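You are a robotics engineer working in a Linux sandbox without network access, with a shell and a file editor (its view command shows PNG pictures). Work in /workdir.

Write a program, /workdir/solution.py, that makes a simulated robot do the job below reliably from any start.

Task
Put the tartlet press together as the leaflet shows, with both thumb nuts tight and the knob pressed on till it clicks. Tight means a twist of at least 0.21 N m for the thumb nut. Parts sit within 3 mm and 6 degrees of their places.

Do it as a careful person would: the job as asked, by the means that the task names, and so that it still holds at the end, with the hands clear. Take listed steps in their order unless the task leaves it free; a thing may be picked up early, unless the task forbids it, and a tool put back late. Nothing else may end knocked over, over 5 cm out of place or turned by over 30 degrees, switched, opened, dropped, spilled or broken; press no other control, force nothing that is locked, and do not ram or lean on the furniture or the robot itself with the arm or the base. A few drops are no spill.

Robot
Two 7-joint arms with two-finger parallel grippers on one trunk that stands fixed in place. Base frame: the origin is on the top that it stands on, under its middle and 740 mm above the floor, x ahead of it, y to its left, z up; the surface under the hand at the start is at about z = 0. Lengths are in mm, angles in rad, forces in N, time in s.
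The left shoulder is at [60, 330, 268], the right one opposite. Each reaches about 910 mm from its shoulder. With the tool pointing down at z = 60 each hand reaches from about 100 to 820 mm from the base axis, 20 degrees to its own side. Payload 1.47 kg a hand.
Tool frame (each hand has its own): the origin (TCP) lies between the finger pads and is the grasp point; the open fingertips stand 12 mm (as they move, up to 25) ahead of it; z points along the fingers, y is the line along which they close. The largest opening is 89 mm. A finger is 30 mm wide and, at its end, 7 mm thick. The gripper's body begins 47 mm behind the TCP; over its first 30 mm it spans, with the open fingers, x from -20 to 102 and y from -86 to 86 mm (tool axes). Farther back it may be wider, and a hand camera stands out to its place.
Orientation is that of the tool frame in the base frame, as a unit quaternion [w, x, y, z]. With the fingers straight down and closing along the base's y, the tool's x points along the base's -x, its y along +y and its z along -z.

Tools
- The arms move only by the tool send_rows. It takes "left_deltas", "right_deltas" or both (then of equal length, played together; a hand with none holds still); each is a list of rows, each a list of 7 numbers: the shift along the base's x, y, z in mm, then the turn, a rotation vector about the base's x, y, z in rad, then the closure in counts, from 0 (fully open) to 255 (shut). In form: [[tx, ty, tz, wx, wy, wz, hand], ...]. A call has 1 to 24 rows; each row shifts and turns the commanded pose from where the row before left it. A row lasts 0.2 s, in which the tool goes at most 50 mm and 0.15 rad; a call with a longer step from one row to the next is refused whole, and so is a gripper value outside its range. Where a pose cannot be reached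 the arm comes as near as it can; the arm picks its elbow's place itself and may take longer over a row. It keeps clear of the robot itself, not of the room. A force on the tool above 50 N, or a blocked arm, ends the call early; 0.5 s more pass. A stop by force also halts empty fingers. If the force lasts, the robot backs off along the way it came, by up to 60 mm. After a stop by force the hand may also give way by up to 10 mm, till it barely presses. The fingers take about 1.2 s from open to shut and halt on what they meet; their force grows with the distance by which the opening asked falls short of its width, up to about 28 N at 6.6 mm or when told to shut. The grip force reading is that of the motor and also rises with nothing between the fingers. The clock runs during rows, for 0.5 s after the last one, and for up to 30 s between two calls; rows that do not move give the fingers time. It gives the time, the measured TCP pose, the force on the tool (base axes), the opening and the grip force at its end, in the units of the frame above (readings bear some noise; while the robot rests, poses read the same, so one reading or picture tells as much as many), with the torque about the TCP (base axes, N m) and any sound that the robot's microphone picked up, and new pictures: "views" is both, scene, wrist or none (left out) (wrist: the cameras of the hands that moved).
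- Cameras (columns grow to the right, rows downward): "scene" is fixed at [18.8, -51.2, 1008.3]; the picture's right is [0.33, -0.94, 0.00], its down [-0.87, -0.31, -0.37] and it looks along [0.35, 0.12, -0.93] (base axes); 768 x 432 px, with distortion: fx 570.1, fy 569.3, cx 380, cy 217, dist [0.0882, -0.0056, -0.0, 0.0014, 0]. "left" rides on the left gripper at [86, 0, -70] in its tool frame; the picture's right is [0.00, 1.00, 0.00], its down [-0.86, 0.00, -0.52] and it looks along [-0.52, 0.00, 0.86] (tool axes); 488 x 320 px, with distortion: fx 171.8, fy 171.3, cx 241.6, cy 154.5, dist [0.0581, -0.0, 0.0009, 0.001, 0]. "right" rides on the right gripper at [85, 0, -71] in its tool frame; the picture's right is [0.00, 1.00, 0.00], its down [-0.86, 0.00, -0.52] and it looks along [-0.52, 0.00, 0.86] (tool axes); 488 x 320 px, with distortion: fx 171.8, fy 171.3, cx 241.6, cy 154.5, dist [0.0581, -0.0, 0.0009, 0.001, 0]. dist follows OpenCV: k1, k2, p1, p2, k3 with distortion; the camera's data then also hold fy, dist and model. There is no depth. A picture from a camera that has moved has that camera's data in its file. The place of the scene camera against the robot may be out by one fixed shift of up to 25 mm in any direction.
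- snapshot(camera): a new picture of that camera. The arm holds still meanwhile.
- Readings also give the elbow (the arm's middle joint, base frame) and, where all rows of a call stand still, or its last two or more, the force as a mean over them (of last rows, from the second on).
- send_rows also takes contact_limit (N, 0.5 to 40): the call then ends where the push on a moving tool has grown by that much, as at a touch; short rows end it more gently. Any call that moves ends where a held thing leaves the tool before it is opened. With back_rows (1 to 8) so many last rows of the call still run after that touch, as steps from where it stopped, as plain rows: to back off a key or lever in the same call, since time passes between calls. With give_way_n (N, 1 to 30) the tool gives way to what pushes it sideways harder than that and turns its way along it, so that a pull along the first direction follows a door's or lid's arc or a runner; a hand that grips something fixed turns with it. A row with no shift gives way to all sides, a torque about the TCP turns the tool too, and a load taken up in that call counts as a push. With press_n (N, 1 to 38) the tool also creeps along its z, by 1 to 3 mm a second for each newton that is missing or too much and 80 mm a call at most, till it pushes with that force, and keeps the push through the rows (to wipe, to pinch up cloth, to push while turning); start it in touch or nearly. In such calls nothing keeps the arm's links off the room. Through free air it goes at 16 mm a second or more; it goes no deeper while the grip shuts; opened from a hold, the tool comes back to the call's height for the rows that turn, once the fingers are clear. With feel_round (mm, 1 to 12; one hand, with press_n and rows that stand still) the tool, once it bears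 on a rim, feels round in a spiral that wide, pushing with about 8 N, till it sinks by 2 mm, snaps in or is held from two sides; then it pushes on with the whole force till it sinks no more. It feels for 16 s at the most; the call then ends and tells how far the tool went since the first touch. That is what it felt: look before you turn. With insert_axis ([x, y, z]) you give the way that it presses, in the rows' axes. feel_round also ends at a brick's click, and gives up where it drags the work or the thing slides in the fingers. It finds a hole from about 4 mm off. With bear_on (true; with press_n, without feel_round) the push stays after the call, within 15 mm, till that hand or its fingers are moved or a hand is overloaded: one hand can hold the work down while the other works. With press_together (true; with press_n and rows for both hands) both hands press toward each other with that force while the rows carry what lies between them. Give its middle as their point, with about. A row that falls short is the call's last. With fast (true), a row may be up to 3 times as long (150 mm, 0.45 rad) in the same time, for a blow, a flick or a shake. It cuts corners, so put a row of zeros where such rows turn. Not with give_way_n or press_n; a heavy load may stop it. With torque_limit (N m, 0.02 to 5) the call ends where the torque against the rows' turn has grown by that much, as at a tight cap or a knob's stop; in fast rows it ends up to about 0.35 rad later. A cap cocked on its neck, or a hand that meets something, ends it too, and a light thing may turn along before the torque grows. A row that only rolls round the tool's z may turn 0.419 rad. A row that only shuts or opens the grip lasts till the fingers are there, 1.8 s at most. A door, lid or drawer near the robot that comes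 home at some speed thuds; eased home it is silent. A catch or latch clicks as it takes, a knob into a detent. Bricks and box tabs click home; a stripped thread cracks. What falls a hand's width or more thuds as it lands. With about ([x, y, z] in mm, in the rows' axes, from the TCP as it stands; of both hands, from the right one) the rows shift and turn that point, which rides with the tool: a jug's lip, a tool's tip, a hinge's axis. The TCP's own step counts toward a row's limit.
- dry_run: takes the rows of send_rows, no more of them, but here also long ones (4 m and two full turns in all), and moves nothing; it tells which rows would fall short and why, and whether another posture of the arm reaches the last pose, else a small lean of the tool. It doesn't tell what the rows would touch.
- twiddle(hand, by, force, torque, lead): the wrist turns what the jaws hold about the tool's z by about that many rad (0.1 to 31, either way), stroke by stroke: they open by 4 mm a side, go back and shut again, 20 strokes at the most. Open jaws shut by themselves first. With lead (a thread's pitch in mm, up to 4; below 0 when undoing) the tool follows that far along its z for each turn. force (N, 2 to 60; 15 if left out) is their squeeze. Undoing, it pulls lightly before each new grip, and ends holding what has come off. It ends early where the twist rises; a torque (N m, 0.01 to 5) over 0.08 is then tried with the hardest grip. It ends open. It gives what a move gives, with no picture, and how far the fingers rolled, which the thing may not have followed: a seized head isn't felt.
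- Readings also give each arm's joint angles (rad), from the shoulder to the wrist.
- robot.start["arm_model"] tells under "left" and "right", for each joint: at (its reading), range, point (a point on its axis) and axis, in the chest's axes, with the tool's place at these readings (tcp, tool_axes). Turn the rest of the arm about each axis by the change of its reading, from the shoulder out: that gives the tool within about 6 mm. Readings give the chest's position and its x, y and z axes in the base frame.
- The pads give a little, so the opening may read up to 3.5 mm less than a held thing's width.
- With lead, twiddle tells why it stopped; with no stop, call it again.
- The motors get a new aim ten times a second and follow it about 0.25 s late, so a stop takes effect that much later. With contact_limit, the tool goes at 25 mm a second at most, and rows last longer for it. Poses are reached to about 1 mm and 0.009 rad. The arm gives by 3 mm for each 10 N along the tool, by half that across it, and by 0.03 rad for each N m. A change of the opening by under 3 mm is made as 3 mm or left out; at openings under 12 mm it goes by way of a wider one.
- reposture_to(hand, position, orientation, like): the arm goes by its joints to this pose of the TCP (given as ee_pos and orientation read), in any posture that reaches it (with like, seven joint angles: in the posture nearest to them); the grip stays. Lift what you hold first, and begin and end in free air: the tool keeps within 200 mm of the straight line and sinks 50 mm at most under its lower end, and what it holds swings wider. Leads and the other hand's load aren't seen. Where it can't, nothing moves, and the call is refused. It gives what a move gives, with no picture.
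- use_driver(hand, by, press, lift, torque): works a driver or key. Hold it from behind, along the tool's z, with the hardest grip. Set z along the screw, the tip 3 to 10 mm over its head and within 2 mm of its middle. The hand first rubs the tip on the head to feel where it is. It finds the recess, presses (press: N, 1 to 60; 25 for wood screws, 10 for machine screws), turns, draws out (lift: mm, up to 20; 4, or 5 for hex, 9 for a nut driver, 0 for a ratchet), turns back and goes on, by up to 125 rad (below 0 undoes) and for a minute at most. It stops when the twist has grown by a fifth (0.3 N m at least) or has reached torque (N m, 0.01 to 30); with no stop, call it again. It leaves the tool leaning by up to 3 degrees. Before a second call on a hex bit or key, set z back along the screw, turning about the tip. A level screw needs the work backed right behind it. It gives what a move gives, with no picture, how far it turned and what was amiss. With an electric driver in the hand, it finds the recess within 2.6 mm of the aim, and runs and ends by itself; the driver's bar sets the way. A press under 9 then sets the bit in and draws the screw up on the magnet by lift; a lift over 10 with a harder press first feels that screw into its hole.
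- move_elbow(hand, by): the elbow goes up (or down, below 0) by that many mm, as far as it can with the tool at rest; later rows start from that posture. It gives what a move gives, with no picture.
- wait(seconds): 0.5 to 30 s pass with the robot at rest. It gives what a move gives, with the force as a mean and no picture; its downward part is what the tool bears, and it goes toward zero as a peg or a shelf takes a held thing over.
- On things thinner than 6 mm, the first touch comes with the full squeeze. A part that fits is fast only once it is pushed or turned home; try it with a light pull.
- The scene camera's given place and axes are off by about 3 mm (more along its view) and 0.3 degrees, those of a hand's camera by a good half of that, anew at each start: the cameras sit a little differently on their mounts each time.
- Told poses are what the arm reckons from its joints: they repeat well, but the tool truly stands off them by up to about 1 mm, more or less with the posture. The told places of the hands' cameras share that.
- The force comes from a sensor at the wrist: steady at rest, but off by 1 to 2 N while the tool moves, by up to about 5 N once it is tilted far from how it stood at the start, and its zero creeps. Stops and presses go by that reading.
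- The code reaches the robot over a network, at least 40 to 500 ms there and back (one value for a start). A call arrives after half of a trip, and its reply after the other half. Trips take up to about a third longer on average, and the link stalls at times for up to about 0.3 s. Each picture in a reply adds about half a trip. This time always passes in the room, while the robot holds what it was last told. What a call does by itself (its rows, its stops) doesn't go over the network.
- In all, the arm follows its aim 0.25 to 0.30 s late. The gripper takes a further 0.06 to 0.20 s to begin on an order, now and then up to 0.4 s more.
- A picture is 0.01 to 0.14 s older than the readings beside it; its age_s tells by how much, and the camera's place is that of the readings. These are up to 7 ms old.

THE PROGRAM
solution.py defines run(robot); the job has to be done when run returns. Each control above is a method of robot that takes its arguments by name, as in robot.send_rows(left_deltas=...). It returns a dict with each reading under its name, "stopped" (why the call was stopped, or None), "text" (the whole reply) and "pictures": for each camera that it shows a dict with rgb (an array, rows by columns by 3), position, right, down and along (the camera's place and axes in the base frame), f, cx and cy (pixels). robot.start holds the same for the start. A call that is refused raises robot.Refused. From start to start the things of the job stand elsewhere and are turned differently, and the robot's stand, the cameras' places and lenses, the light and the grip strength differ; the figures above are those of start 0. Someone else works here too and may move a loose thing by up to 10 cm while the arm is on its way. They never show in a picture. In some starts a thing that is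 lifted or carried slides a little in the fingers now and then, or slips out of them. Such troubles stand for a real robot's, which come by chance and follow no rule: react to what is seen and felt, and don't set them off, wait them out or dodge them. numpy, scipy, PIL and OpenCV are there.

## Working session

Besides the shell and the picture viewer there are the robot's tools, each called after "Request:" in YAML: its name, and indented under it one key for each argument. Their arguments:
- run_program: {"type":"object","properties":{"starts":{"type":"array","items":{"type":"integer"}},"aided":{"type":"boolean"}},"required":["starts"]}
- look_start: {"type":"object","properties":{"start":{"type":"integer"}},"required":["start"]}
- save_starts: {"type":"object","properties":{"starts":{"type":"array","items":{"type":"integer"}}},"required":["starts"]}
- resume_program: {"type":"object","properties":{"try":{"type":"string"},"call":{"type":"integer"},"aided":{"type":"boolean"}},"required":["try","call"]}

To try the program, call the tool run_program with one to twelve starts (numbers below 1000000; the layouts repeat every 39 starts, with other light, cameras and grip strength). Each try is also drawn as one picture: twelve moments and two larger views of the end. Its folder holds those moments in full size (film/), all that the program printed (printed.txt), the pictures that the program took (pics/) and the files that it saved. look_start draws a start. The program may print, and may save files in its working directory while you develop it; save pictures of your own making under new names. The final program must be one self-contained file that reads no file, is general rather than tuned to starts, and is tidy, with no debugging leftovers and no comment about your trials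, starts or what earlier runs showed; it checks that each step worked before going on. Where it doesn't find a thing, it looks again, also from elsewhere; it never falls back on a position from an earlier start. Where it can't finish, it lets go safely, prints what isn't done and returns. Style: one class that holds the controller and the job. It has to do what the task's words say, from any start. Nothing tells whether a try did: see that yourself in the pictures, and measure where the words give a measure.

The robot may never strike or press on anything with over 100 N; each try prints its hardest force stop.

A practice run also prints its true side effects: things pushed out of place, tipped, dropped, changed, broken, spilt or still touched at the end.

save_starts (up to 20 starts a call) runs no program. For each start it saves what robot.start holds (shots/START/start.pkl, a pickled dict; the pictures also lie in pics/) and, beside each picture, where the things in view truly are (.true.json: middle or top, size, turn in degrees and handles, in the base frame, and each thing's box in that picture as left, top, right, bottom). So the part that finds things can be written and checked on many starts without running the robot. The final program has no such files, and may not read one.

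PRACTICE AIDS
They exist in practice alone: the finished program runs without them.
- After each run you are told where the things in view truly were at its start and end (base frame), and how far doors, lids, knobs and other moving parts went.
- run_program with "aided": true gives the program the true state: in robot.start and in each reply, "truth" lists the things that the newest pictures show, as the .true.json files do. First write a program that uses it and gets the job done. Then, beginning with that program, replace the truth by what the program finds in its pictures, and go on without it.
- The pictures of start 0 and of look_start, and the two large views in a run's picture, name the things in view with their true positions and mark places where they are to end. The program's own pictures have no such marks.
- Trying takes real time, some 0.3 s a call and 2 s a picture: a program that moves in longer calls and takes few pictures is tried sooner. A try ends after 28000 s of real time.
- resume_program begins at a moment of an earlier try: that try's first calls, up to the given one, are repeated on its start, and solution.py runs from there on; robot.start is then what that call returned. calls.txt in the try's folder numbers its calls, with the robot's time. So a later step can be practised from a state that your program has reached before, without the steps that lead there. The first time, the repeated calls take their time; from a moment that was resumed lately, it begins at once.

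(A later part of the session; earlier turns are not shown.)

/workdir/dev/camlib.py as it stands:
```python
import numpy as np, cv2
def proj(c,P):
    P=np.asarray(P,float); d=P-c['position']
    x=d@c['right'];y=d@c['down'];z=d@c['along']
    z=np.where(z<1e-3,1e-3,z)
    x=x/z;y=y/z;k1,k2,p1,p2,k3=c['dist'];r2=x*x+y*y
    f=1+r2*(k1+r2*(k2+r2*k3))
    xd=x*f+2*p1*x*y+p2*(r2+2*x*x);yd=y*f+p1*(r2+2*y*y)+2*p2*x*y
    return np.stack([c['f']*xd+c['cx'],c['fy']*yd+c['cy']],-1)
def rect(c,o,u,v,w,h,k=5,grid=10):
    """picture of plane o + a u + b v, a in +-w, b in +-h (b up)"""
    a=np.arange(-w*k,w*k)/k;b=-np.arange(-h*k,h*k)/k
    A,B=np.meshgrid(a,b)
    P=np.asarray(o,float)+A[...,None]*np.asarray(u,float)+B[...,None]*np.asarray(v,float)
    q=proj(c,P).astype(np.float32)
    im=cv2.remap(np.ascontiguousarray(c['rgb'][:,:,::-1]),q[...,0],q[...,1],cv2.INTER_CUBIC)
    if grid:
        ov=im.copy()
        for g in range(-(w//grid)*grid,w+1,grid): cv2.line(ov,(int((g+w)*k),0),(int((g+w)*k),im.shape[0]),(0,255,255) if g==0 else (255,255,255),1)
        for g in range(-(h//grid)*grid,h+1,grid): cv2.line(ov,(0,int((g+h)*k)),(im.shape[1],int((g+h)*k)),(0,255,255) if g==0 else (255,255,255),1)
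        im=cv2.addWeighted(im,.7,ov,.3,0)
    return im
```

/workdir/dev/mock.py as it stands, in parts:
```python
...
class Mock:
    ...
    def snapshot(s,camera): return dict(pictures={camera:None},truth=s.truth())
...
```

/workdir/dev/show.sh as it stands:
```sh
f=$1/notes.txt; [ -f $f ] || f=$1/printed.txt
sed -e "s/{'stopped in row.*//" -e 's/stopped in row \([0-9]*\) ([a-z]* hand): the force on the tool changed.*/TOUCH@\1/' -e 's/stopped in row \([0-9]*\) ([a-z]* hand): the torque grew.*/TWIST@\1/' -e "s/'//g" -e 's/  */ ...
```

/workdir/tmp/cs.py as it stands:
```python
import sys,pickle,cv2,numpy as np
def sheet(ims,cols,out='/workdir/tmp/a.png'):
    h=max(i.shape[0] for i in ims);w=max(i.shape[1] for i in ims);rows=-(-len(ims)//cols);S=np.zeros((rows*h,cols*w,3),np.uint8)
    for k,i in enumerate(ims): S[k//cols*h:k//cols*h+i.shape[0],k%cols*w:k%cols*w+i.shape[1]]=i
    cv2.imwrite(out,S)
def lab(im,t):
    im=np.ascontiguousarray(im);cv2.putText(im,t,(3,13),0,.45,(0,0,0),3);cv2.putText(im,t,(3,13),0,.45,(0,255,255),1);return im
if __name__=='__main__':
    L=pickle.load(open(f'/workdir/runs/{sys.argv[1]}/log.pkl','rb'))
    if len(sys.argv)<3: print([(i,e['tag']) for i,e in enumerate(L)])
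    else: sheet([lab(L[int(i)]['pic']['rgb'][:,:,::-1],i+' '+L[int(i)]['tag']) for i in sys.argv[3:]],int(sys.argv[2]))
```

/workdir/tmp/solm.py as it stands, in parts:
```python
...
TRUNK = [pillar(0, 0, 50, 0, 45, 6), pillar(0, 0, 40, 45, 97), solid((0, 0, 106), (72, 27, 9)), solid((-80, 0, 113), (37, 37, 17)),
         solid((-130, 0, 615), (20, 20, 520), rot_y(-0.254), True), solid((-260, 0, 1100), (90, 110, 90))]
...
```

Request:
run_program:
  starts: [29,21,18,26,36,2,13,8,17,30]
  aided: true

```text
start 29: the program ran to its end; ended at 473 s after 376 calls; force stops 0; side effects: none; picture: runs/011_start29/film.png
truly, at the start (base frame, mm): tartlet press base middle [221.0, 322.0, 67.0], turned 12.0 degrees; press die middle [379.0, 324.0, 12.0], turned 154.0 degrees; fluted tartlet tin middle [383.0, 491.0, 11.0], turned -158.0 degrees; press punch middle [344.0, 202.0, 58.0], turned -87.0 degrees; spacer sleeve middle [210.0, 604.0, 52.0], turned -79.0 degrees; spacer sleeve middle [224.0, 525.0, 52.0], turned -79.0 degrees; press bridge middle [340.0, -85.0, 8.0], turned 171.0 degrees; guide bush middle [251.0, 123.0, 12.0], turned 141.0 degrees; stop ring middle [324.0, 108.0, 5.0], turned 154.0 degrees; thumb nut middle [386.0, 93.0, 7.0], turned -179.0 degrees; thumb nut middle [153.0, 167.0, 7.0], turned -157.0 degrees; palm knob middle [99.0, 42.0, 18.0], turned -61.0 degrees; peg rack middle [217.0, 565.0, 17.0], turned -79.0 degrees; leaflet middle [648.0, 307.0, 133.0], turned -88.0 degrees
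truly, at the end (base frame, mm): tartlet press base middle [257.0, 335.0, 67.0], turned -8.0 degrees; press die middle [257.0, 336.0, 33.0], turned -36.0 degrees; fluted tartlet tin middle [258.0, 336.0, 44.0], turned 111.0 degrees; press punch middle [258.0, 335.0, 93.0], turned -72.0 degrees; spacer sleeve middle [318.0, 327.0, 61.0], turned -124.0 degrees; spacer sleeve middle [196.0, 344.0, 61.0], turned -4.0 degrees; press bridge middle [257.0, 335.0, 109.0], turned 172.0 degrees; guide bush middle [251.0, 123.0, 12.0], turned 141.0 degrees; stop ring middle [324.0, 108.0, 5.0], turned 154.0 degrees; thumb nut middle [318.0, 327.0, 124.0], turned 143.0 degrees; thumb nut middle [153.0, 167.0, 7.0], turned -157.0 degrees; palm knob middle [99.0, 42.0, 18.0], turned -61.0 degrees; peg rack middle [217.0, 565.0, 17.0], turned -79.0 degrees; leaflet middle [648.0, 307.0, 133.0], turned -88.0 degrees
tin: the press is not where it was
nut 1: the part slipped out of the fingers
nut 2: no hand reaches its place on the press
nut 2: no hand reaches its place on the press
nut 2: no hand reaches its place on the press
nut 2: no hand reaches its place on the press
nut 2: no hand reaches its place on the press
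nut 2: no hand reaches its place on the press

start 21: the program ran to its end; ended at 1005 s after 829 calls; force stops 0; side effects: none; picture: runs/011_start21/film.png
truly, at the start (base frame, mm): tartlet press base middle [237.0, 281.0, 67.0], turned 175.0 degrees; press die middle [211.0, 487.0, 12.0], turned -60.0 degrees; fluted tartlet tin middle [-53.0, 581.0, 11.0], turned -164.0 degrees; press punch middle [308.0, 533.0, 58.0], turned 108.0 degrees; press bridge middle [195.0, 18.0, 8.0], turned -79.0 degrees; guide bush middle [406.0, 98.0, 12.0], turned -108.0 degrees; stop ring middle [225.0, -111.0, 5.0], turned -105.0 degrees; thumb nut middle [279.0, 165.0, 7.0], turned 176.0 degrees; thumb nut middle [96.0, 113.0, 7.0], turned 154.0 degrees; palm knob middle [35.0, 119.0, 18.0], turned 71.0 degrees; leaflet middle [504.0, 438.0, 133.0], turned -87.0 degrees
truly, at the end (base frame, mm): tartlet press base middle [257.0, 277.0, 67.0], turned 168.0 degrees; press die middle [257.0, 277.0, 33.0], turned -105.0 degrees; fluted tartlet tin middle [257.0, 278.0, 44.0], turned 61.0 degrees; press punch middle [257.0, 278.0, 93.0], turned 48.0 degrees; spacer sleeve middle [196.0, 289.0, 61.0], turned -158.0 degrees; spacer sleeve middle [318.0, 265.0, 61.0], turned -124.0 degrees; press bridge middle [257.0, 277.0, 109.0], turned 169.0 degrees; guide bush middle [257.0, 278.0, 117.0], turned -63.0 degrees; stop ring middle [257.0, 278.0, 134.0], turned -75.0 degrees; thumb nut middle [196.0, 289.0, 124.0], turned -12.0 degrees; thumb nut middle [318.0, 264.0, 124.0], turned -84.0 degrees; palm knob middle [257.0, 278.0, 157.0], turned 56.0 degrees; leaflet middle [504.0, 438.0, 133.0], turned -87.0 degrees; peg rack middle [168.0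, 628.0, 17.0], turned -80.0 degrees

start 18: the program ran to its end; ended at 893 s after 618 calls; force stops 0; side effects: none; picture: runs/011_start18/film.png
truly, at the start (base frame, mm): tartlet press base middle [144.0, 160.0, 67.0], turned -88.0 degrees; press die middle [292.0, 240.0, 12.0], turned 4.0 degrees; fluted tartlet tin middle [428.0, 529.0, 11.0], turned 149.0 degrees; press punch middle [362.0, 121.0, 58.0], turned -41.0 degrees; spacer sleeve middle [298.0, 552.0, 52.0], turned -118.0 degrees; spacer sleeve middle [260.0, 481.0, 52.0], turned -118.0 degrees; press bridge middle [368.0, -18.0, 8.0], turned -126.0 degrees; guide bush middle [281.0, 112.0, 12.0], turned 103.0 degrees; stop ring middle [217.0, 27.0, 5.0], turned 71.0 degrees; thumb nut middle [394.0, 236.0, 7.0], turned -130.0 degrees; thumb nut middle [366.0, 379.0, 7.0], turned -66.0 degrees; palm knob middle [183.0, -154.0, 18.0], turned -33.0 degrees; leaflet middle [604.0, 328.0, 133.0], turned -94.0 degrees; peg rack middle [279.0, 517.0, 17.0], turned -118.0 degrees
truly, at the end (base frame, mm): tartlet press base middle [160.0, 144.0, 67.0], turned -76.0 degrees; press die middle [160.0, 144.0, 33.0], turned 65.0 degrees; fluted tartlet tin middle [160.0, 144.0, 44.0], turned -77.0 degrees; press punch middle [159.0, 144.0, 93.0], turned -71.0 degrees; spacer sleeve middle [175.0, 83.0, 61.0], turned 164.0 degrees; spacer sleeve middle [145.0, 205.0, 61.0], turned 106.0 degrees; press bridge middle [159.0, 144.0, 109.0], turned -76.0 degrees; guide bush middle [160.0, 144.0, 117.0], turned 134.0 degrees; stop ring middle [160.0, 144.0, 134.0], turned 42.0 degrees; thumb nut middle [175.0, 84.0, 124.0], turned -126.0 degrees; thumb nut middle [145.0,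 204.0, 124.0], turned 91.0 degrees; palm knob middle [159.0, 144.0, 157.0], turned -34.0 degrees
die: the press is not where it was
knob: stopped (right hand): the arm was blocked; the commanded pose is now the measured one

start 26: the program ran to its end; ended at 622 s after 482 calls; force stops 0; side effects: none; picture: runs/011_start26/film.png
truly, at the start (base frame, mm): tartlet press base middle [353.0, 82.0, 67.0], turned 144.0 degrees; press die middle [187.0, 186.0, 12.0], turned 164.0 degrees; fluted tartlet tin middle [271.0, 371.0, 11.0], turned 7.0 degrees; press punch middle [298.0, 251.0, 58.0], turned -70.0 degrees; spacer sleeve middle [512.0, 343.0, 52.0], turned -157.0 degrees; spacer sleeve middle [438.0, 312.0, 52.0], turned -157.0 degrees; press bridge middle [324.0, -189.0, 8.0], turned -59.0 degrees; guide bush middle [-44.0, -130.0, 12.0], turned 81.0 degrees; stop ring middle [149.0, -134.0, 5.0], turned 170.0 degrees; thumb nut middle [146.0, -45.0, 7.0], turned 55.0 degrees; thumb nut middle [-60.0, -63.0, 7.0], turned -59.0 degrees; palm knob middle [106.0, 3.0, 18.0], turned 96.0 degrees; leaflet middle [613.0, -8.0, 133.0], turned -132.0 degrees; peg rack middle [475.0, 328.0, 17.0], turned -157.0 degrees
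truly, at the end (base frame, mm): tartlet press base middle [353.0, 82.0, 67.0], turned 144.0 degrees; press die middle [353.0, 82.0, 33.0], turned 104.0 degrees; fluted tartlet tin middle [354.0, 82.0, 44.0], turned 157.0 degrees; press punch middle [353.0, 81.0, 93.0], turned -100.0 degrees; spacer sleeve middle [303.0, 118.0, 61.0], turned 156.0 degrees; spacer sleeve middle [403.0, 45.0, 61.0], turned 113.0 degrees; press bridge middle [353.0, 82.0, 109.0], turned -36.0 degrees; guide bush middle [38.0, -141.0, 13.0], turned 136.0 degrees; stop ring middle [149.0, -134.0, 5.0], turned 170.0 degrees; thumb nut middle [302.0, 118.0, 124.0], turned 93.0 degrees; thumb nut middle [403.0, 45.0, 124.0], turned 26.0 degrees; palm knob middle [106.0, 3.0, 18.0], turned 96.0 degrees
punch: the part slipped out of the fingers
nut 2: the part slipped out of the fingers
bush: the part slipped out of the fingers

start 36: the program ran to its end; ended at 954 s after 602 calls; force stops 1, the hardest at 50 N; side effects: tp ring is still touched; picture: runs/011_start36/film.png
truly, at the start (base frame, mm): tartlet press base middle [319.0, -291.0, 67.0], turned 30.0 degrees; press die middle [158.0, -249.0, 12.0], turned -32.0 degrees; fluted tartlet tin middle [285.0, -496.0, 11.0], turned -113.0 degrees; press punch middle [463.0, -206.0, 58.0], turned 97.0 degrees; spacer sleeve middle [561.0, -477.0, 52.0], turned 152.0 degrees; spacer sleeve middle [490.0, -439.0, 52.0], turned 152.0 degrees; press bridge middle [32.0, -188.0, 8.0], turned -48.0 degrees; guide bush middle [-68.0, -95.0, 12.0], turned 120.0 degrees; stop ring middle [257.0, -73.0, 5.0], turned 5.0 degrees; thumb nut middle [123.0, 54.0, 7.0], turned 63.0 degrees; thumb nut middle [181.0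, -400.0, 7.0], turned 156.0 degrees; leaflet middle [179.0, -608.0, 133.0], turned 134.0 degrees; peg rack middle [525.0, -458.0, 17.0], turned 152.0 degrees
truly, at the end (base frame, mm): tartlet press base middle [319.0, -291.0, 67.0], turned 30.0 degrees; press die middle [320.0, -291.0, 33.0], turned -49.0 degrees; fluted tartlet tin middle [321.0, -291.0, 44.0], turned -40.0 degrees; press punch middle [320.0, -291.0, 94.0], turned 50.0 degrees; spacer sleeve middle [372.0, -261.0, 61.0], turned 167.0 degrees; spacer sleeve middle [265.0, -321.0, 61.0], turned 1.0 degrees; press bridge middle [319.0, -291.0, 109.0], turned 30.0 degrees; guide bush middle [319.0, -291.0, 117.0], turned 152.0 degrees; stop ring middle [316.0, -292.0, 225.0], turned 45.0 degrees; thumb nut middle [372.0, -260.0, 124.0], turned 24.0 degrees; thumb nut middle [265.0, -322.0, 124.0], turned 57.0 degrees; peg rack middle [525.0, -458.0, 17.0], turned 152.0 degrees; leaflet middle [179.0, -608.0, 133.0], turned 134.0 degrees
ring: the part does not go in
ring: the part does not go in
ring: the part does not go in
ring: the part does not go in
ring: the part does not go in
ring: the part does not go in

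start 2: the program ran to its end; ended at 650 s after 490 calls; force stops 0; side effects: none; picture: runs/011_start2/film.png
truly, at the start (base frame, mm): tartlet press base middle [318.0, 289.0, 67.0], turned -134.0 degrees; press die middle [118.0, 217.0, 12.0], turned 44.0 degrees; fluted tartlet tin middle [345.0, 486.0, 11.0], turned 32.0 degrees; press punch middle [302.0, 589.0, 58.0], turned 111.0 degrees; press bridge middle [116.0, 69.0, 8.0], turned -99.0 degrees; guide bush middle [440.0, -70.0, 12.0], turned -110.0 degrees; stop ring middle [285.0, 85.0, 5.0], turned -87.0 degrees; thumb nut middle [286.0, 13.0, 7.0], turned -160.0 degrees; thumb nut middle [355.0, 115.0, 7.0], turned 19.0 degrees; palm knob middle [42.0, -143.0, 18.0], turned 132.0 degrees; leaflet middle [567.0, 416.0, 133.0], turned -93.0 degrees
truly, at the end (base frame, mm): tartlet press base middle [318.0, 289.0, 67.0], turned -134.0 degrees; press die middle [318.0, 289.0, 33.0], turned -166.0 degrees; fluted tartlet tin middle [319.0, 289.0, 44.0], turned -13.0 degrees; press punch middle [318.0, 289.0, 93.0], turned 91.0 degrees; spacer sleeve middle [275.0, 244.0, 61.0], turned -168.0 degrees; press bridge middle [318.0, 289.0, 109.0], turned -134.0 degrees; guide bush middle [318.0, 289.0, 117.0], turned -19.0 degrees; stop ring middle [319.0, 289.0, 134.0], turned -5.0 degrees; thumb nut middle [275.0, 244.0, 124.0], turned -64.0 degrees; thumb nut middle [361.0, 334.0, 124.0], turned 54.0 degrees; palm knob middle [318.0, 289.0, 157.0], turned -138.0 degrees; leaflet middle [567.0, 416.0, 133.0], turned -93.0 degrees; peg rack middle [171.0, 585.0, 17.0], turned -93.0 degrees

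start 13: the program ran to its end; ended at 629 s after 494 calls; force stops 0; side effects: none; picture: runs/011_start13/film.png
truly, at the start (base frame, mm): tartlet press base middle [409.0, -213.0, 67.0], turned 46.0 degrees; press die middle [283.0, 95.0, 12.0], turned 179.0 degrees; fluted tartlet tin middle [429.0, 106.0, 11.0], turned -140.0 degrees; press punch middle [422.0, 233.0, 58.0], turned 29.0 degrees; spacer sleeve middle [111.0, 175.0, 52.0], turned -72.0 degrees; spacer sleeve middle [135.0, 98.0, 52.0], turned -72.0 degrees; press bridge middle [148.0, -244.0, 8.0], turned 98.0 degrees; guide bush middle [306.0, -420.0, 12.0], turned -66.0 degrees; stop ring middle [245.0, -497.0, 5.0], turned 61.0 degrees; thumb nut middle [239.0, -252.0, 7.0], turned 147.0 degrees; thumb nut middle [287.0, -22.0, 7.0], turned -94.0 degrees; palm knob middle [180.0, -383.0, 18.0], turned 122.0 degrees; leaflet middle [601.0, 139.0, 133.0], turned -94.0 degrees
truly, at the end (base frame, mm): tartlet press base middle [409.0, -213.0, 67.0], turned 46.0 degrees; press die middle [410.0, -213.0, 33.0], turned 119.0 degrees; fluted tartlet tin middle [410.0, -214.0, 44.0], turned -169.0 degrees; press punch middle [409.0, -213.0, 93.0], turned 15.0 degrees; spacer sleeve middle [453.0, -168.0, 61.0], turned -28.0 degrees; spacer sleeve middle [366.0, -257.0, 61.0], turned 167.0 degrees; press bridge middle [409.0, -212.0, 109.0], turned 46.0 degrees; guide bush middle [409.0, -213.0, 117.0], turned -53.0 degrees; stop ring middle [409.0, -213.0, 134.0], turned 58.0 degrees; thumb nut middle [453.0, -168.0, 124.0], turned 129.0 degrees; thumb nut middle [366.0, -257.0, 124.0], turned -149.0 degrees; palm knob middle [409.0, -213.0, 157.0], turned -28.0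 degrees; leaflet middle [601.0, 139.0, 133.0], turned -94.0 degrees

start 8: the program ran to its end; ended at 120 s after 100 calls; force stops 0; side effects: none; picture: runs/011_start8/film.png
truly, at the start (base frame, mm): tartlet press base middle [307.0, 221.0, 67.0], turned -147.0 degrees; press die middle [188.0, 424.0, 12.0], turned 122.0 degrees; fluted tartlet tin middle [153.0, 266.0, 11.0], turned -120.0 degrees; press punch middle [363.0, 579.0, 58.0], turned -51.0 degrees; spacer sleeve middle [494.0, 483.0, 52.0], turned -139.0 degrees; spacer sleeve middle [434.0, 431.0, 52.0], turned -139.0 degrees; press bridge middle [315.0, 36.0, 8.0], turned -127.0 degrees; guide bush middle [118.0, 169.0, 12.0], turned -83.0 degrees; thumb nut middle [222.0, 335.0, 7.0], turned 177.0 degrees; thumb nut middle [446.0, 203.0, 7.0], turned -130.0 degrees; palm knob middle [118.0, 29.0, 18.0], turned -38.0 degrees; leaflet middle [515.0, -19.0, 133.0], turned -135.0 degrees; peg rack middle [464.0, 457.0, 17.0], turned -139.0 degrees
truly, at the end (base frame, mm): tartlet press base middle [307.0, 221.0, 67.0], turned -147.0 degrees; press die middle [308.0, 221.0, 33.0], turned -57.0 degrees; fluted tartlet tin middle [152.0, 275.0, 11.0], turned -125.0 degrees; press punch middle [363.0, 579.0, 58.0], turned -51.0 degrees; spacer sleeve middle [494.0, 483.0, 52.0], turned -139.0 degrees; spacer sleeve middle [434.0, 431.0, 52.0], turned -139.0 degrees; press bridge middle [315.0, 36.0, 8.0], turned -127.0 degrees; guide bush middle [118.0, 169.0, 12.0], turned -83.0 degrees; stop ring middle [-36.0, 129.0, 5.0], turned 173.0 degrees; thumb nut middle [222.0, 335.0, 7.0], turned 177.0 degrees; thumb nut middle [446.0, 203.0, 7.0], turned -130.0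 degrees; palm knob middle [118.0, 29.0, 18.0], turned -38.0 degrees
tin: the part slipped out of the fingers
tin: no hand reaches the part
tin: no hand reaches the part
tin: no hand reaches the part
tin: no hand reaches the part
tin: no hand reaches the part

start 17: the program ran to its end; ended at 778 s after 501 calls; force stops 0; side effects: none; picture: runs/011_start17/film.png
truly, at the start (base frame, mm): tartlet press base middle [367.0, 96.0, 67.0], turned -32.0 degrees; press die middle [377.0, 331.0, 12.0], turned 128.0 degrees; fluted tartlet tin middle [167.0, 170.0, 11.0], turned -112.0 degrees; press punch middle [275.0, 457.0, 58.0], turned -8.0 degrees; spacer sleeve middle [192.0, 348.0, 52.0], turned -112.0 degrees; spacer sleeve middle [162.0, 274.0, 52.0], turned -112.0 degrees; press bridge middle [347.0, -165.0, 8.0], turned 98.0 degrees; guide bush middle [234.0, -75.0, 12.0], turned 71.0 degrees; stop ring middle [202.0, 64.0, 5.0], turned 174.0 degrees; thumb nut middle [205.0, 1.0, 7.0], turned -77.0 degrees; thumb nut middle [108.0, -68.0, 7.0], turned -88.0 degrees; palm knob middle [274.0, -164.0, 18.0], turned -63.0 degrees; leaflet middle [613.0, 167.0, 133.0], turned -96.0 degrees; peg rack middle [177.0, 311.0, 17.0], turned -112.0 degrees
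truly, at the end (base frame, mm): tartlet press base middle [366.0, 96.0, 67.0], turned -32.0 degrees; press die middle [367.0, 97.0, 33.0], turned -40.0 degrees; fluted tartlet tin middle [368.0, 96.0, 44.0], turned -172.0 degrees; press punch middle [368.0, 96.0, 93.0], turned -23.0 degrees; spacer sleeve middle [420.0, 64.0, 61.0], turned 95.0 degrees; spacer sleeve middle [314.0, 129.0, 61.0], turned 175.0 degrees; press bridge middle [367.0, 96.0, 109.0], turned 148.0 degrees; guide bush middle [367.0, 96.0, 117.0], turned 146.0 degrees; stop ring middle [367.0, 96.0, 134.0], turned -106.0 degrees; thumb nut middle [419.0, 64.0, 124.0], turned -142.0 degrees; thumb nut middle [314.0, 129.0, 124.0], turned 45.0 degrees; palm knob middle [368.0, 96.0, 157.0], turned -3.0 degrees; leaflet middle [613.0, 167.0, 133.0], turned -96.0 degrees; peg rack middle [177.0, 311.0, 17.0], turned -112.0 degrees

start 30: the program ran to its end; ended at 771 s after 483 calls; force stops 0; side effects: none; picture: runs/011_start30/film.png
truly, at the start (base frame, mm): tartlet press base middle [260.0, 270.0, 67.0], turned -90.0 degrees; press die middle [387.0, 245.0, 12.0], turned -164.0 degrees; fluted tartlet tin middle [302.0, 493.0, 11.0], turned 70.0 degrees; press punch middle [176.0, 405.0, 58.0], turned -107.0 degrees; spacer sleeve middle [93.0, 606.0, 52.0], turned -84.0 degrees; spacer sleeve middle [101.0, 527.0, 52.0], turned -84.0 degrees; press bridge middle [296.0, 77.0, 8.0], turned -96.0 degrees; guide bush middle [206.0, 54.0, 12.0], turned -139.0 degrees; stop ring middle [500.0, 62.0, 5.0], turned -5.0 degrees; thumb nut middle [111.0, 140.0, 7.0], turned -119.0 degrees; thumb nut middle [69.0, 193.0, 7.0], turned -109.0 degrees; palm knob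 middle [201.0, -109.0, 18.0], turned 9.0 degrees; peg rack middle [97.0, 567.0, 17.0], turned -84.0 degrees
truly, at the end (base frame, mm): tartlet press base middle [260.0, 270.0, 67.0], turned -90.0 degrees; press die middle [260.0, 270.0, 33.0], turned -163.0 degrees; fluted tartlet tin middle [261.0, 270.0, 44.0], turned -139.0 degrees; press punch middle [261.0, 270.0, 93.0], turned -76.0 degrees; spacer sleeve middle [260.0, 207.0, 61.0], turned -134.0 degrees; press bridge middle [261.0, 269.0, 109.0], turned -90.0 degrees; guide bush middle [261.0, 270.0, 117.0], turned 13.0 degrees; stop ring middle [260.0, 270.0, 134.0], turned -4.0 degrees; thumb nut middle [260.0, 208.0, 124.0], turned -23.0 degrees; thumb nut middle [260.0, 332.0, 124.0], turned -86.0 degrees; palm knob middle [260.0, 270.0, 157.0], turned 9.0 degrees; leaflet middle [557.0, 473.0, 133.0], turned -90.0 degrees; peg rack middle [97.0, 567.0, 17.0], turned -85.0 degrees
```

```bash
cd /workdir; for s in 29 26 8; do echo "=== $s"; sh dev/show.sh runs/011_start$s | grep -n -B3 -A4 "left the tool\|slip\|FOUND\|BASE MOVED" | cut -c1-165 | head -48; done
```

```text
=== 29
14-[78|90] FITTED die [(die, [0.0, 0.0, 21.0], 0)]
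15-[80|91] plan left [282. 335. 110.] yaw -2.09 lean 0.0 q [ 1.42 -0.49 -1.15 2.61 2.53 -0.84 1.8 ] rise 110 cost 1.7
16-[86|96] {cl: 4} [281.7 335. 110. ] F [-0.4 -0.1 0.1] T [ 0. -0.05 0. ] w 40.0 
17:[95|106] BASE MOVED [257. 335. 0.] [258.65484875 315.10947517 0. ]
18-[98|109] plan left [383. 491. 36.] yaw -1.05 lean 0.0 q [ 1.84 -0.74 -2. 2.17 2.21 -0.86 2.52] rise 190 cost 3.3
19-[108|117] {cl: 4} [382.9 491. 36.5] F [-0.3 -0.2 0.1] T [ 0.02 -0.04 0.01] w 72.8 
20-[116|126] plan left [257. 335. 70.] yaw -2.62 lean 0.0 q [ 1.43 -0.42 -1.19 2.73 2.5 -0.68 1.32] rise 157 cost 1.8
21-[122|133] {cl: 4} [257.2 335.7 73. ] F [-0.4 0.1 0. ] T [-0.01 -0.06 -0.01] w 53.5 
--
61-[315|361] FITTED bridge [(punch, [1.0, 0.1, 35.0], 0), (bridge, [0.0, 0.0, 101.0], 0)]
62-[322|367] plan left [386. 93. 27.] yaw -0.26 lean 0.0 q [ 0.65 0.18 -0.02 2.5 0.01 0.46 0.36] rise 190 cost 1.7
63-[331|376] {cl: 4} [385.9 93. 27.9] F [-0.7 0.2 0.5] T [-0.03 -0.1 0.01] w 45.6 
64:[340|389] {} [384.8 149. 226.3] F [-1.4 -0.3 -0.2] T [ 0.02 -0.17 0.01] w 0.0 stopped (left hand): the held thing left the tool; the commanded pose is now the mea
65-[344|392] plan left [386. 93. 260.] yaw 0.0 lean 0.0 q [ 0.49 -0.24 0.13 2.2 0.03 1.18 0.6 ] rise 10 cost -1.4
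66:[346|395] FOUND nut 1 [387. 140. 7.] tilt 0 foot 0.0
67-[349|399] plan left [387. 140. 27.] yaw 0.52 lean 0.0 q [ 0.38 0.12 0.14 2.59 -0.04 0.43 1.08] rise 190 cost 1.5
68-[358|407] {cl: 4} [387.3 139.5 27.5] F [-0.7 0.5 0.3] T [-0.06 -0.1 0.02] w 46.8 
69-[369|421] plan left [319. 326. 145.] yaw 2.88 lean -0.0 q [-0.19 -0.68 0.21 2.87 0.17 0.95 2.76] rise 75 cost 1.8
70-[375|431] {cl: 4} [319.2 326.7 159.3] F [-1.5 0.4 0.2] T [-0.05 -0.08 0.02] w 27.6 TOUCH@5
=== 26
21-[120|145] FITTED tin [(tin, [-0.8, -0.6, 33.0], 0)]
22-[122|148] plan left [298. 251. 97.] yaw -0.26 lean 0.0 q [ 0.41 -0.57 -0.11 2.97 -0.09 0.75 0.12] rise 190 cost -1.0
23-[131|156] {cl: 4} [297.5 251.1 97.4] F [ 0.1 0.3 -0.2] T [-0.06 0.01 -0.01] w 36.4 
24:[138|163] {} [297.6 251.9 236.9] F [ 0.1 0.5 -0.4] T [-0.06 0.02 -0.01] w 0.0 stopped in row 7 (left hand): the held thing left the tool; the commanded pose is no
25-[140|165] plan left [298. 251. 260.] yaw -0.26 lean 0.0 q [ 0.42 -0.81 -0.08 2.61 -0.06 1.35 0.12] rise 10 cost -1.0
26:[142|169] FOUND punch [298. 252. 58.] tilt 0 foot 0.0
27-[144|171] plan left [298. 252. 97.] yaw -0.26 lean 0.0 q [ 0.41 -0.58 -0.11 2.97 -0.09 0.75 0.12] rise 190 cost -0.9
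28-[152|179] {cl: 4} [297.9 251.4 96.8] F [ 0. 0.4 -0.5] T [-0.05 0. -0.01] w 36.0 
29-[160|188] plan left [353. 82. 132.] yaw -0.79 lean 0.0 q [ 0.47 -0.15 0.23 2.5 0.05 0.78 -0.12] rise 155 cost -1.2
30-[167|198] {cl: 4} [352.5 81.4 144. ] F [ 0. 0.1 -1.5] T [-0.01 0. -0.01] w 9.9 
--
77-[411|542] FITTED nut 1 [(punch, [-0.6, 0.8, 35.0], 0), (nut, [62.4, 0.9, 117.0], 0)]
78-[420|552] plan left [-61. -68. 31.] yaw -1.83 lean -0.6 q [ 1.21 0.77 0.77 1.8 -0.43 1.41 0.36] rise 70 cost 2.6
79-[428|561] {cl: 4} [-61.7 -68.8 31.4] F [-0.3 -0.2 -0.3] T [ 0.07 -0.06 0.01] w 46.3 
80:[434|568] {} [-60.9 -67. 101.4] F [ 0.3 0.2 -0.5] T [0.02 0. 0.03] w 0.0 stopped in row 5 (left hand): the held thing left the tool; the commanded pose is now the
81-[438|571] plan left [ -56. -137. 260.] yaw -2.09 lean 0.0 q [ 0.41 0.51 1.65 1.9 -0.53 1.33 0.12] rise 10 cost -0.9
82:[440|574] FOUND nut 2 [-48. -68. 7.] tilt 0 foot 0.0
83-[443|579] plan left [-49. -73. 31.] yaw -1.83 lean -0.6 q [ 1.16 0.79 0.8 1.79 -0.46 1.43 0.36] rise 70 cost 2.0
84-[452|587] {cl: 4} [-49.9 -73.2 32.5] F [-0.4 -0.1 0.1] T [ 0.01 -0.06 -0.01] w 46.3 
85-[464|603] plan left [269. -50. 32.] yaw -1.83 lean -0.6 q [ 1.14 0.56 0.1 1.89 -0.39 1.24 -0.36] rise 150 cost -0.5
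86-[468|610] {cl: 3} [268.6 -49.7 31.4] F [-0.9 0.5 0.3] T [-0.04 -0.09 -0.05] w 27.6 TOUCH@9
--
109-[597|804] posture off left 0.27 [ 0.62 -0.01 1.07 1.98 0.08 1.06 0.85] [ 0.888 -0.003 0.798 1.977 0.073 1.058 0.85 ]
110-[600|806] plan left [ -44. -130. 38.] yaw -2.36 lean 0.0 q [ 0.92 0.51 0.88 2.2 -0.63 0.7 -0.12] rise 190 cost 0.9
111-[609|815] {cl: 4} [ -43.1 -130.2 37.8] F [-0.7 -0.5 -0.1] T [ 0.07 -0.12 -0.01] w 48.4 
112:[617|827] {} [ 98.1 -114.3 213.8] F [ 1.5 -1.3 -0.6] T [0.26 0.13 0.01] w 0.0 stopped (left hand): the held thing left the tool; the commanded pose is now the me
113-[620|830] plan left [ -44. -130. 260.] yaw -2.36 lean 0.0 q [ 0.49 -0.05 1.28 1.96 0.05 1.19 -0.6 ] rise 10 cost -0.6
114:[622|833] FOUND bush [ 38. -141. 13.] tilt 61 foot -6.0
115-[622|833] GAVE UP fallen
116-[622|833] end
=== 8
14-[79|89] FITTED die [(die, [-0.8, 0.5, 21.0], 0)]
15-[95|107] plan right [155. 263. 38.] yaw -1.05 lean -0.6 q [1.29 0.56 0.09 1.98 1.19 0.37 1.32] rise 70 cost 2.7
16-[103|116] {cl: 4} [155.2 263.6 37.6] F [ 0. -0.3 0.4] T [ 0.01 0. -0.02] w 72.0 
17:[108|123] {} [154.5 262.8 108. ] F [ 0. -0.4 0.2] T [ 0.01 -0.01 -0.02] w 50.1 stopped in row 5 (right hand): the held thing left the tool; the commanded pose is 
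18-[118|131] plan left [153. 266. 260.] yaw -0.52 lean 0.0 q [ 0.65 -1.43 -0.02 2.8 -0.02 1.78 0.12] rise 10 cost 0.3
19:[119|134] FOUND tin [152. 275. 11.] tilt 0 foot 0.0
20-[119|135] GAVE UP the tin could not be fitted
21-[119|135] end
```

```bash
cd /workdir; echo == 36; sh dev/show.sh runs/011_start36 | tail -n +1 | grep -n -A22 "FITTED bush" | cut -c1-200; grep -n "force" runs/011_start36/notes.txt | grep -v asked | head -3 | cut -c1-300; echo == 18;  sh dev/show.sh runs/011_start18 | grep -n -B3 -A3 "blocked" | cut -c1-200; grep -h "DRY SHORT\|NO WAY" runs/011*/notes.txt | head -20
```

```text
== 36
110:[625|835] FITTED bush [(punch, [-0.5, -0.9, 35.0], 0), (bush, [0.0, 0.0, 105.0], 0)]
111-[628|838] plan right [257. -73. 27.] yaw -1.83 lean 0.0 q [-0.56 -0.55 1.63 2.7 1. 0.67 2.04] rise 190 cost 0.5
112-[636|847] {cl: 4} [256.7 -72.5 28.2] F [-0.2 -0.1 0.4] T [ 0.01 -0.04 0.01] w 41.3 
113-[644|859] plan right [ 319. -291. 156.] yaw -1.57 lean -0.0 q [-0.46 -0.79 0.6 2.81 0.48 1.08 1.32] rise 82 cost 0.6
114-[644|860] SLID ring [ 0.2 -0. 27.9] [-0.3 0.3 25.1] tilt 0 yaw 106.0
115-[646|862] SLID ring [-0.3 0. 25.1] [-0.4 0.1 21.8] tilt 0 yaw 106.0
116-[651|872] {cl: 4} [ 319.6 -291.5 153.9] F [-0.4 0.1 1.1] T [ 0.02 -0.03 0.01] w 23.2 TOUCH@13
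117-[653|876] {pn: 6} [ 319.5 -291.4 153.8] F [0.4 0.7 4.2] T [ 0.02 -0.06 0.02] w 23.2 
118-[654|879] {pn: 6} [ 319.5 -291.4 153.7] F [0.8 1.2 4.4] T [-0.02 -0.04 0.02] w 23.2 
119-[656|883] {pn: 6} [ 319.5 -291.4 153.7] F [-0.1 1.3 6.5] T [-0.02 -0.03 0.02] w 23.2 
120-[657|887] {pn: 6} [ 319.5 -291.4 153.7] F [0.1 1.1 6.4] T [-0.02 0. 0.01] w 23.2 
121-[658|891] {pn: 6} [ 319.4 -291.3 153.7] F [-0.7 -1.4 7.1] T [-0.08 0. 0. ] w 23.2 
122-[661|897] plan right [ 319. -291. 150.] yaw -1.31 lean -0.0 q [-0.42 -0.77 0.57 2.83 0.46 1.04 1.08] rise 82 cost 1.9
123-[661|898] SLID ring [-0.4 0. 21.8] [ 0.1 0.5 19.8] tilt 0 yaw 105.0
124-[666|906] {cl: 4} [ 319.4 -291. 153.8] F [-0.2 0. 1.2] T [-0.04 -0.05 0.01] w 23.2 TOUCH@13
125-[668|912] {pn: 6} [ 319.6 -290.8 153.8] F [-0.1 -1.1 4.4] T [-0.05 0.02 0.01] w 23.2 
126-[675|934] {feel_round: 5, pn: 6} [ 320.6 -292.5 154.1] F [-0.5 0.3 1.7] T [-0.04 -0.05 0.01] w 23.2 stopped in row 2 (right hand): it sank and bears again, or is held fro
127-[676|938] {pn: 6} [ 320.6 -292.4 153.9] F [-2.8 -0.2 5.5] T [-0.03 -0.04 0.01] w 23.2 
128-[684|964] {feel_round: 5, pn: 6} [ 318.6 -293.1 153.9] F [-0.2 1.7 1.5] T [-0.01 -0.03 0.01] w 23.2 stopped in row 2 (right hand): it sank and bears again, or is held fro
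129-[686|968] {pn: 6} [ 319.1 -292.9 153.6] F [-2.5 0.6 6. ] T [-0.05 0.04 0.02] w 23.2 
130-[692|989] {feel_round: 5, pn: 6} [ 320.3 -290.2 153.8] F [-0.7 -0.7 1.3] T [-0.05 -0.02 0.02] w 23.2 stopped in row 2 (right hand): it sank and bears again, or is held fr
131-[694|994] {pn: 6} [ 320.5 -290. 153.7] F [-2.6 -0.5 5.6] T [-0.04 0.08 0.02] w 23.2 
132-[711|1046] {feel_round: 5, pn: 6} [ 318. -293.7 154. ] F [-0.4 6.8 5.5] T [ 0.07 0.07 -0.01] w 23.2 {the right tool went since the first touch: [-2.5, -3.7, 0.4]}
152:[816|1314]     {'feel_round': 5, 'press_n': 6} [ 317.5 -290.6  154. ] F [1.  0.6 0.8] T [-0.07 -0.04  0.  ] w 23.2 stopped in row 2 (right hand): the force on the tool passed its limit at 50 N (the readings are from after the {'the right tool went since the first touch': [-0.3, -0.3, 0.2], 'stop
== 18
141-[831|1068] plan right [161. 145. 156.] yaw 1.05 lean 0.0 q [ 1.03 0.14 0.34 2.1 -0.06 0.91 0.36] rise 82 cost -0.1
142-[840|1079] {cl: 4} [160.8 145.1 155.5] F [0. 0. 0.5] T [0.02 0. 0.01] w 23.7 TOUCH@14
143-[844|1083] FITTED ring [(punch, [-1.0, 0.2, 35.0], 0), (ring, [0.0, 0.0, 128.0], 0)]
144:[850|1089] {} [ 1.8 -142.8 851.6] F [-0.1 0.3 0.9] T [ 0.09 -0.03 0.04] w 38.0 stopped (right hand): the arm was blocked; the commanded pose is now the measured one {stop
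145-[853|1091] {} [ 102.1 -247.1 592.2] F [-0.3 0.3 -0.2] T [-0.06 -0.03 0.06] w 38.0 {stops so far: 1}
146-[855|1092] {} [ 183. -154.3 227.5] F [-0.4 0. -0.1] T [ 0.01 -0.06 0.01] w 38.0 {stops so far: 1}
147-[855|1092] plan left [ 183. -154. 38.] yaw 3.14 lean 0.0 q [ 1.28 0.4 0.04 2.13 -0.03 0.62 -1.8 ] rise 190 cost -0.2
```

```bash
cd /workdir; python - <<'E'
import pickle,numpy as np
for n in range(39):
    st=pickle.load(open(f'shots/{n}/start.pkl','rb'));print(n,np.round(st['pictures']['scene']['position']).tolist(),end='; ')
E
echo; grep -n "blocked" runs/011_start18/notes.txt | cut -c1-400; grep -n " 84[3-9]\.\| 85[0-5]\." runs/011_start18/calls.txt; ls runs/011_start18/film runs/011_start18/pics | tail -30 | tr '\n' ' '
```

```text
0 [19.0, -51.0, 1008.0]; 1 [-22.0, 160.0, 1033.0]; 2 [-78.0, 4.0, 1022.0]; 3 [-73.0, -253.0, 823.0]; 4 [61.0, 174.0, 1087.0]; 5 [84.0, -97.0, 998.0]; 6 [29.0, -161.0, 970.0]; 7 [-20.0, 945.0, 352.0]; 8 [474.0, 1010.0, 651.0]; 9 [-35.0, 74.0, 1028.0]; 10 [26.0, 257.0, 1085.0]; 11 [-228.0, 239.0, 1304.0]; 12 [61.0, 167.0, 1030.0]; 13 [224.0, 800.0, 464.0]; 14 [-580.0, 896.0, 368.0]; 15 [-82.0, 336.0, 1347.0]; 16 [473.0, 1299.0, 864.0]; 17 [-90.0, 136.0, 972.0]; 18 [-131.0, -146.0, 1346.0]; 19 [539.0, 1019.0, 706.0]; 20 [-25.0, -48.0, 992.0]; 21 [-48.0, -198.0, 878.0]; 22 [450.0, 1194.0, 1034.0]; 23 [1.0, -14.0, 999.0]; 24 [-138.0, -22.0, 1280.0]; 25 [36.0, 95.0, 1020.0]; 26 [-60.0, 44.0, 972.0]; 27 [-246.0, 264.0, 1324.0]; 28 [127.0, 878.0, 700.0]; 29 [157.0, 55.0, 982.0]; 30 [39.0, 291.0, 1054.0]; 31 [-46.0, 157.0, 1042.0]; 32 [-145.0, 184.0, 1434.0]; 33 [89.0, 1.0, 975.0]; 34 [33.0, 273.0, 980.0]; 35 [-84.0, 248.0, 1074.0]; 36 [644.0, -355.0, 998.0]; 37 [79.0, 817.0, 780.0]; 38 [52.0, -70.0, 1073.0]; 
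144:[850|1089]     {} [   1.8 -142.8  851.6] F [-0.1  0.3  0.9] T [ 0.09 -0.03  0.04] w 38.0 stopped (right hand): the arm was blocked; the commanded pose is now the measured one {'stops so far': 1, 'stopped (right hand)': 'the arm was blocked; the commanded pose is now the measured one'}
575:575 843.5 s send_rows
576:576 843.8 s snapshot
577:577 845.9 s reposture_to
578:578 847.9 s reposture_to
579:579 849.7 s reposture_to
580:580 852.7 s reposture_to
581:581 855.1 s reposture_to
582:582 855.3 s dry_run
605_right.json 605_right.png 610_right.json 610_right.png 612_right.json 612_right.png 617_right.json 617_right.png 622_right.json 622_right.png 626_right.json 626_right.png 628_right.json 628_right.png 635_right.json 635_right.png 645_left.json 645_left.png 647_left.json 647_left.png 650_left.json 650_left.png 653_left.json 653_left.png 657_left.json 657_left.png 659_left.json 659_left.png 673_left.json 673_left.png 
```

View /workdir/runs/011_start18/film.png

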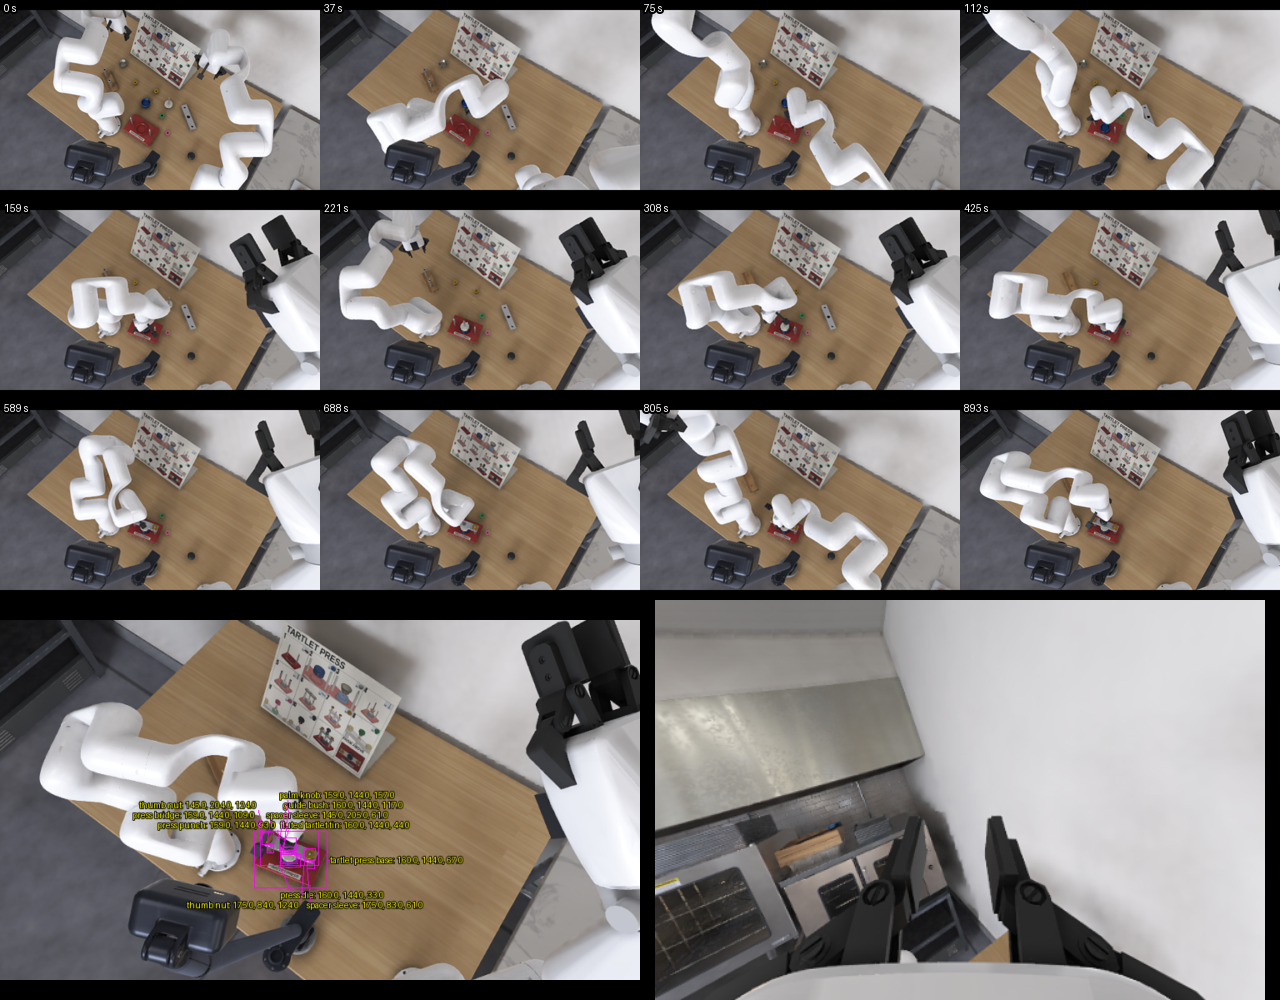

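```bash
cd /workdir; cat > tmp/d3.py <<'E'
import sys,pickle;sys.path[:0]=['/workdir/tmp','/workdir/dev']
from solm import *
from camlib import proj
from cs import sheet
ims=[]
for n in(18,32,16,8):
    st=pickle.load(open(f'/workdir/shots/{n}/start.pkl','rb'));c=st['pictures']['scene'];im=np.ascontiguousarray(c['rgb'][:,:,::-1])
    for s in TRUNK[:6]:
        C=np.array([(x,y,z) for x in(-1,1) for y in(-1,1) for z in(-1,1)]);P=s.centre+(C*s.half)@s.axes.T
        for i in range(8):
            for j in range(i):
                if abs(C[i]-C[j]).sum()==2:
                    L=np.linspace(P[i],P[j],20);L=L[(L-c['position'])@c['along']>50];q=proj(c,L);q=q[(abs(q)<1200).all(1)]
                    if len(q)>1: cv2.polylines(im,[q.astype(np.int32)],False,(0,255,0),1)
    ims.append(im)
sheet(ims,2)
E
python tmp/d3.py; cp solution.py tmp/aided011.py; cat > solution.py <<'E'
def run(robot):
    for k,v in robot.start.items():
        if 'joint' in k or 'pos' in k or 'elbow' in k or k=='text': print(k,str(v)[:300])
    robot.snapshot(camera='scene');robot.snapshot(camera='right');robot.snapshot(camera='left')
E
```

```text
(no output)
```

View /workdir/tmp/a.png

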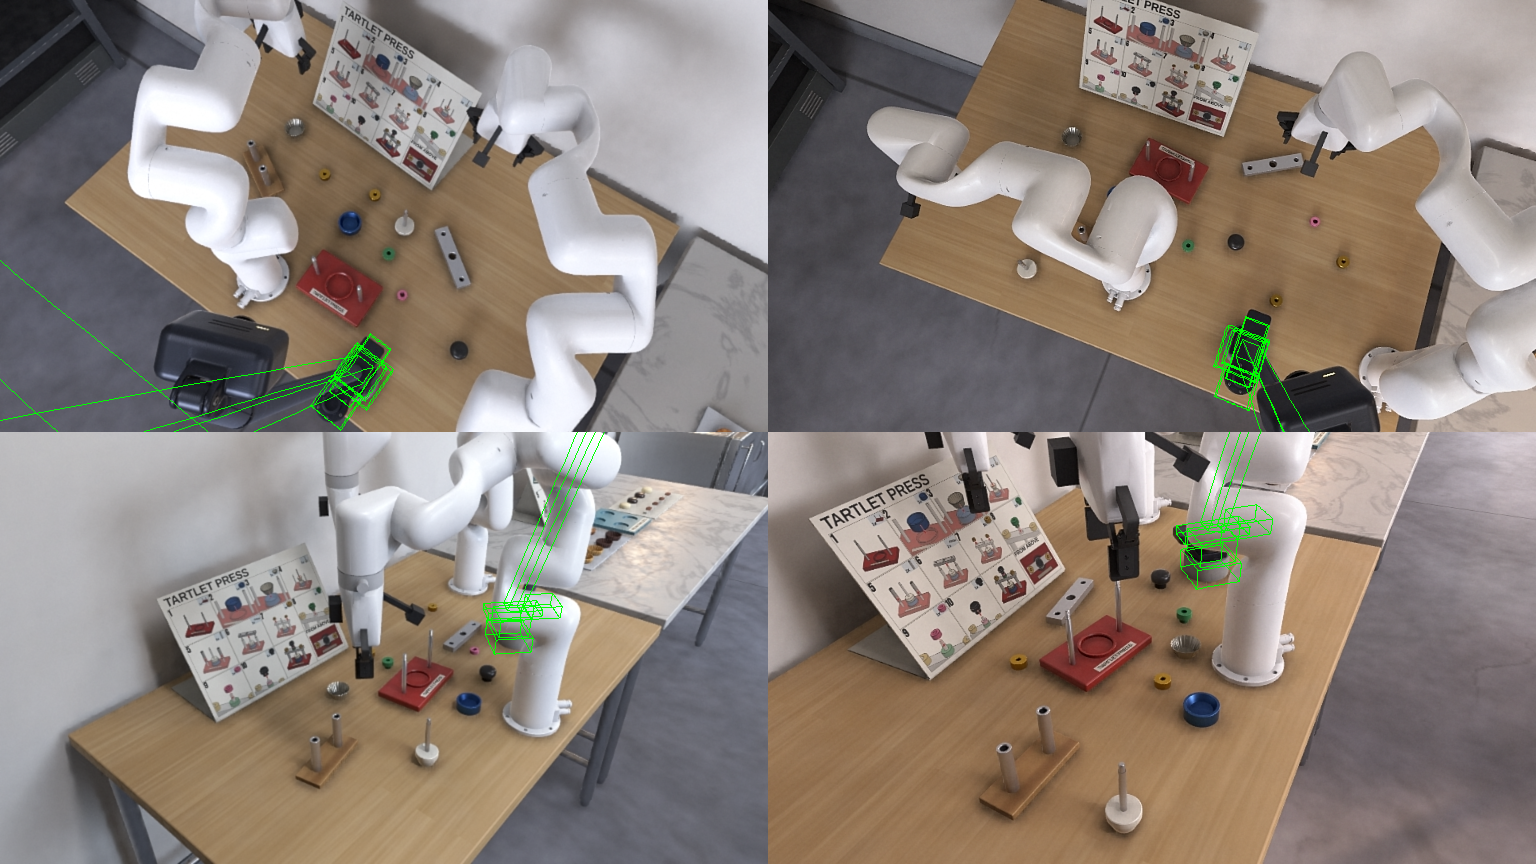

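Request:
resume_program:
  try: "011_start18"
  call: 579
  aided: true

```text
start 18: the program ran to its end; ended at 858 s after 3 calls; force stops 0; side effects: none; picture: runs/012_start18/film.png
truly, at the start (base frame, mm): tartlet press base middle [144.0, 160.0, 67.0], turned -88.0 degrees; press die middle [292.0, 240.0, 12.0], turned 4.0 degrees; fluted tartlet tin middle [428.0, 529.0, 11.0], turned 149.0 degrees; press punch middle [362.0, 121.0, 58.0], turned -41.0 degrees; spacer sleeve middle [298.0, 552.0, 52.0], turned -118.0 degrees; spacer sleeve middle [260.0, 481.0, 52.0], turned -118.0 degrees; press bridge middle [368.0, -18.0, 8.0], turned -126.0 degrees; guide bush middle [281.0, 112.0, 12.0], turned 103.0 degrees; stop ring middle [217.0, 27.0, 5.0], turned 71.0 degrees; thumb nut middle [394.0, 236.0, 7.0], turned -130.0 degrees; thumb nut middle [366.0, 379.0, 7.0], turned -66.0 degrees; palm knob middle [183.0, -154.0, 18.0], turned -33.0 degrees; leaflet middle [604.0, 328.0, 133.0], turned -94.0 degrees; peg rack middle [279.0, 517.0, 17.0], turned -118.0 degrees
truly, at the end (base frame, mm): tartlet press base middle [160.0, 144.0, 67.0], turned -76.0 degrees; thumb nut middle [366.0, 379.0, 7.0], turned -66.0 degrees; palm knob middle [183.0, -154.0, 18.0], turned -33.0 degrees
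text clock: 857.0
left_ee_pos: [-3.8, -121.9, 888.9]
left_orientation: [0.266, 0.336, 0.665, -0.611]
left_contact_force: [0.7, 0.5, 0.3]
left_torque: [0.0, 0.0, -0.09]
left_gripper_width: 38.9
left_grasp_force: 0.0
left_joint angles: [1.693, -0.223, 0.045, 1.112, -0.148, 0.801, -2.323]
left_elbow: [59.0,
left_ee_pos [-3.8, -121.9, 888.9]
left_joint angles [1.693, -0.223, 0.045, 1.112, -0.148, 0.801, -2.323]
left_elbow [59.0, 344.0, 565.0]
right_ee_pos [164.5, -167.3, 1074.1]
right_joint angles [0.963, -0.304, 0.002, 0.609, 0.042, 0.89, 0.321]
right_elbow [38.1, -361.1, 562.8]
chest position [0.0, -0.0, 268.0]
```

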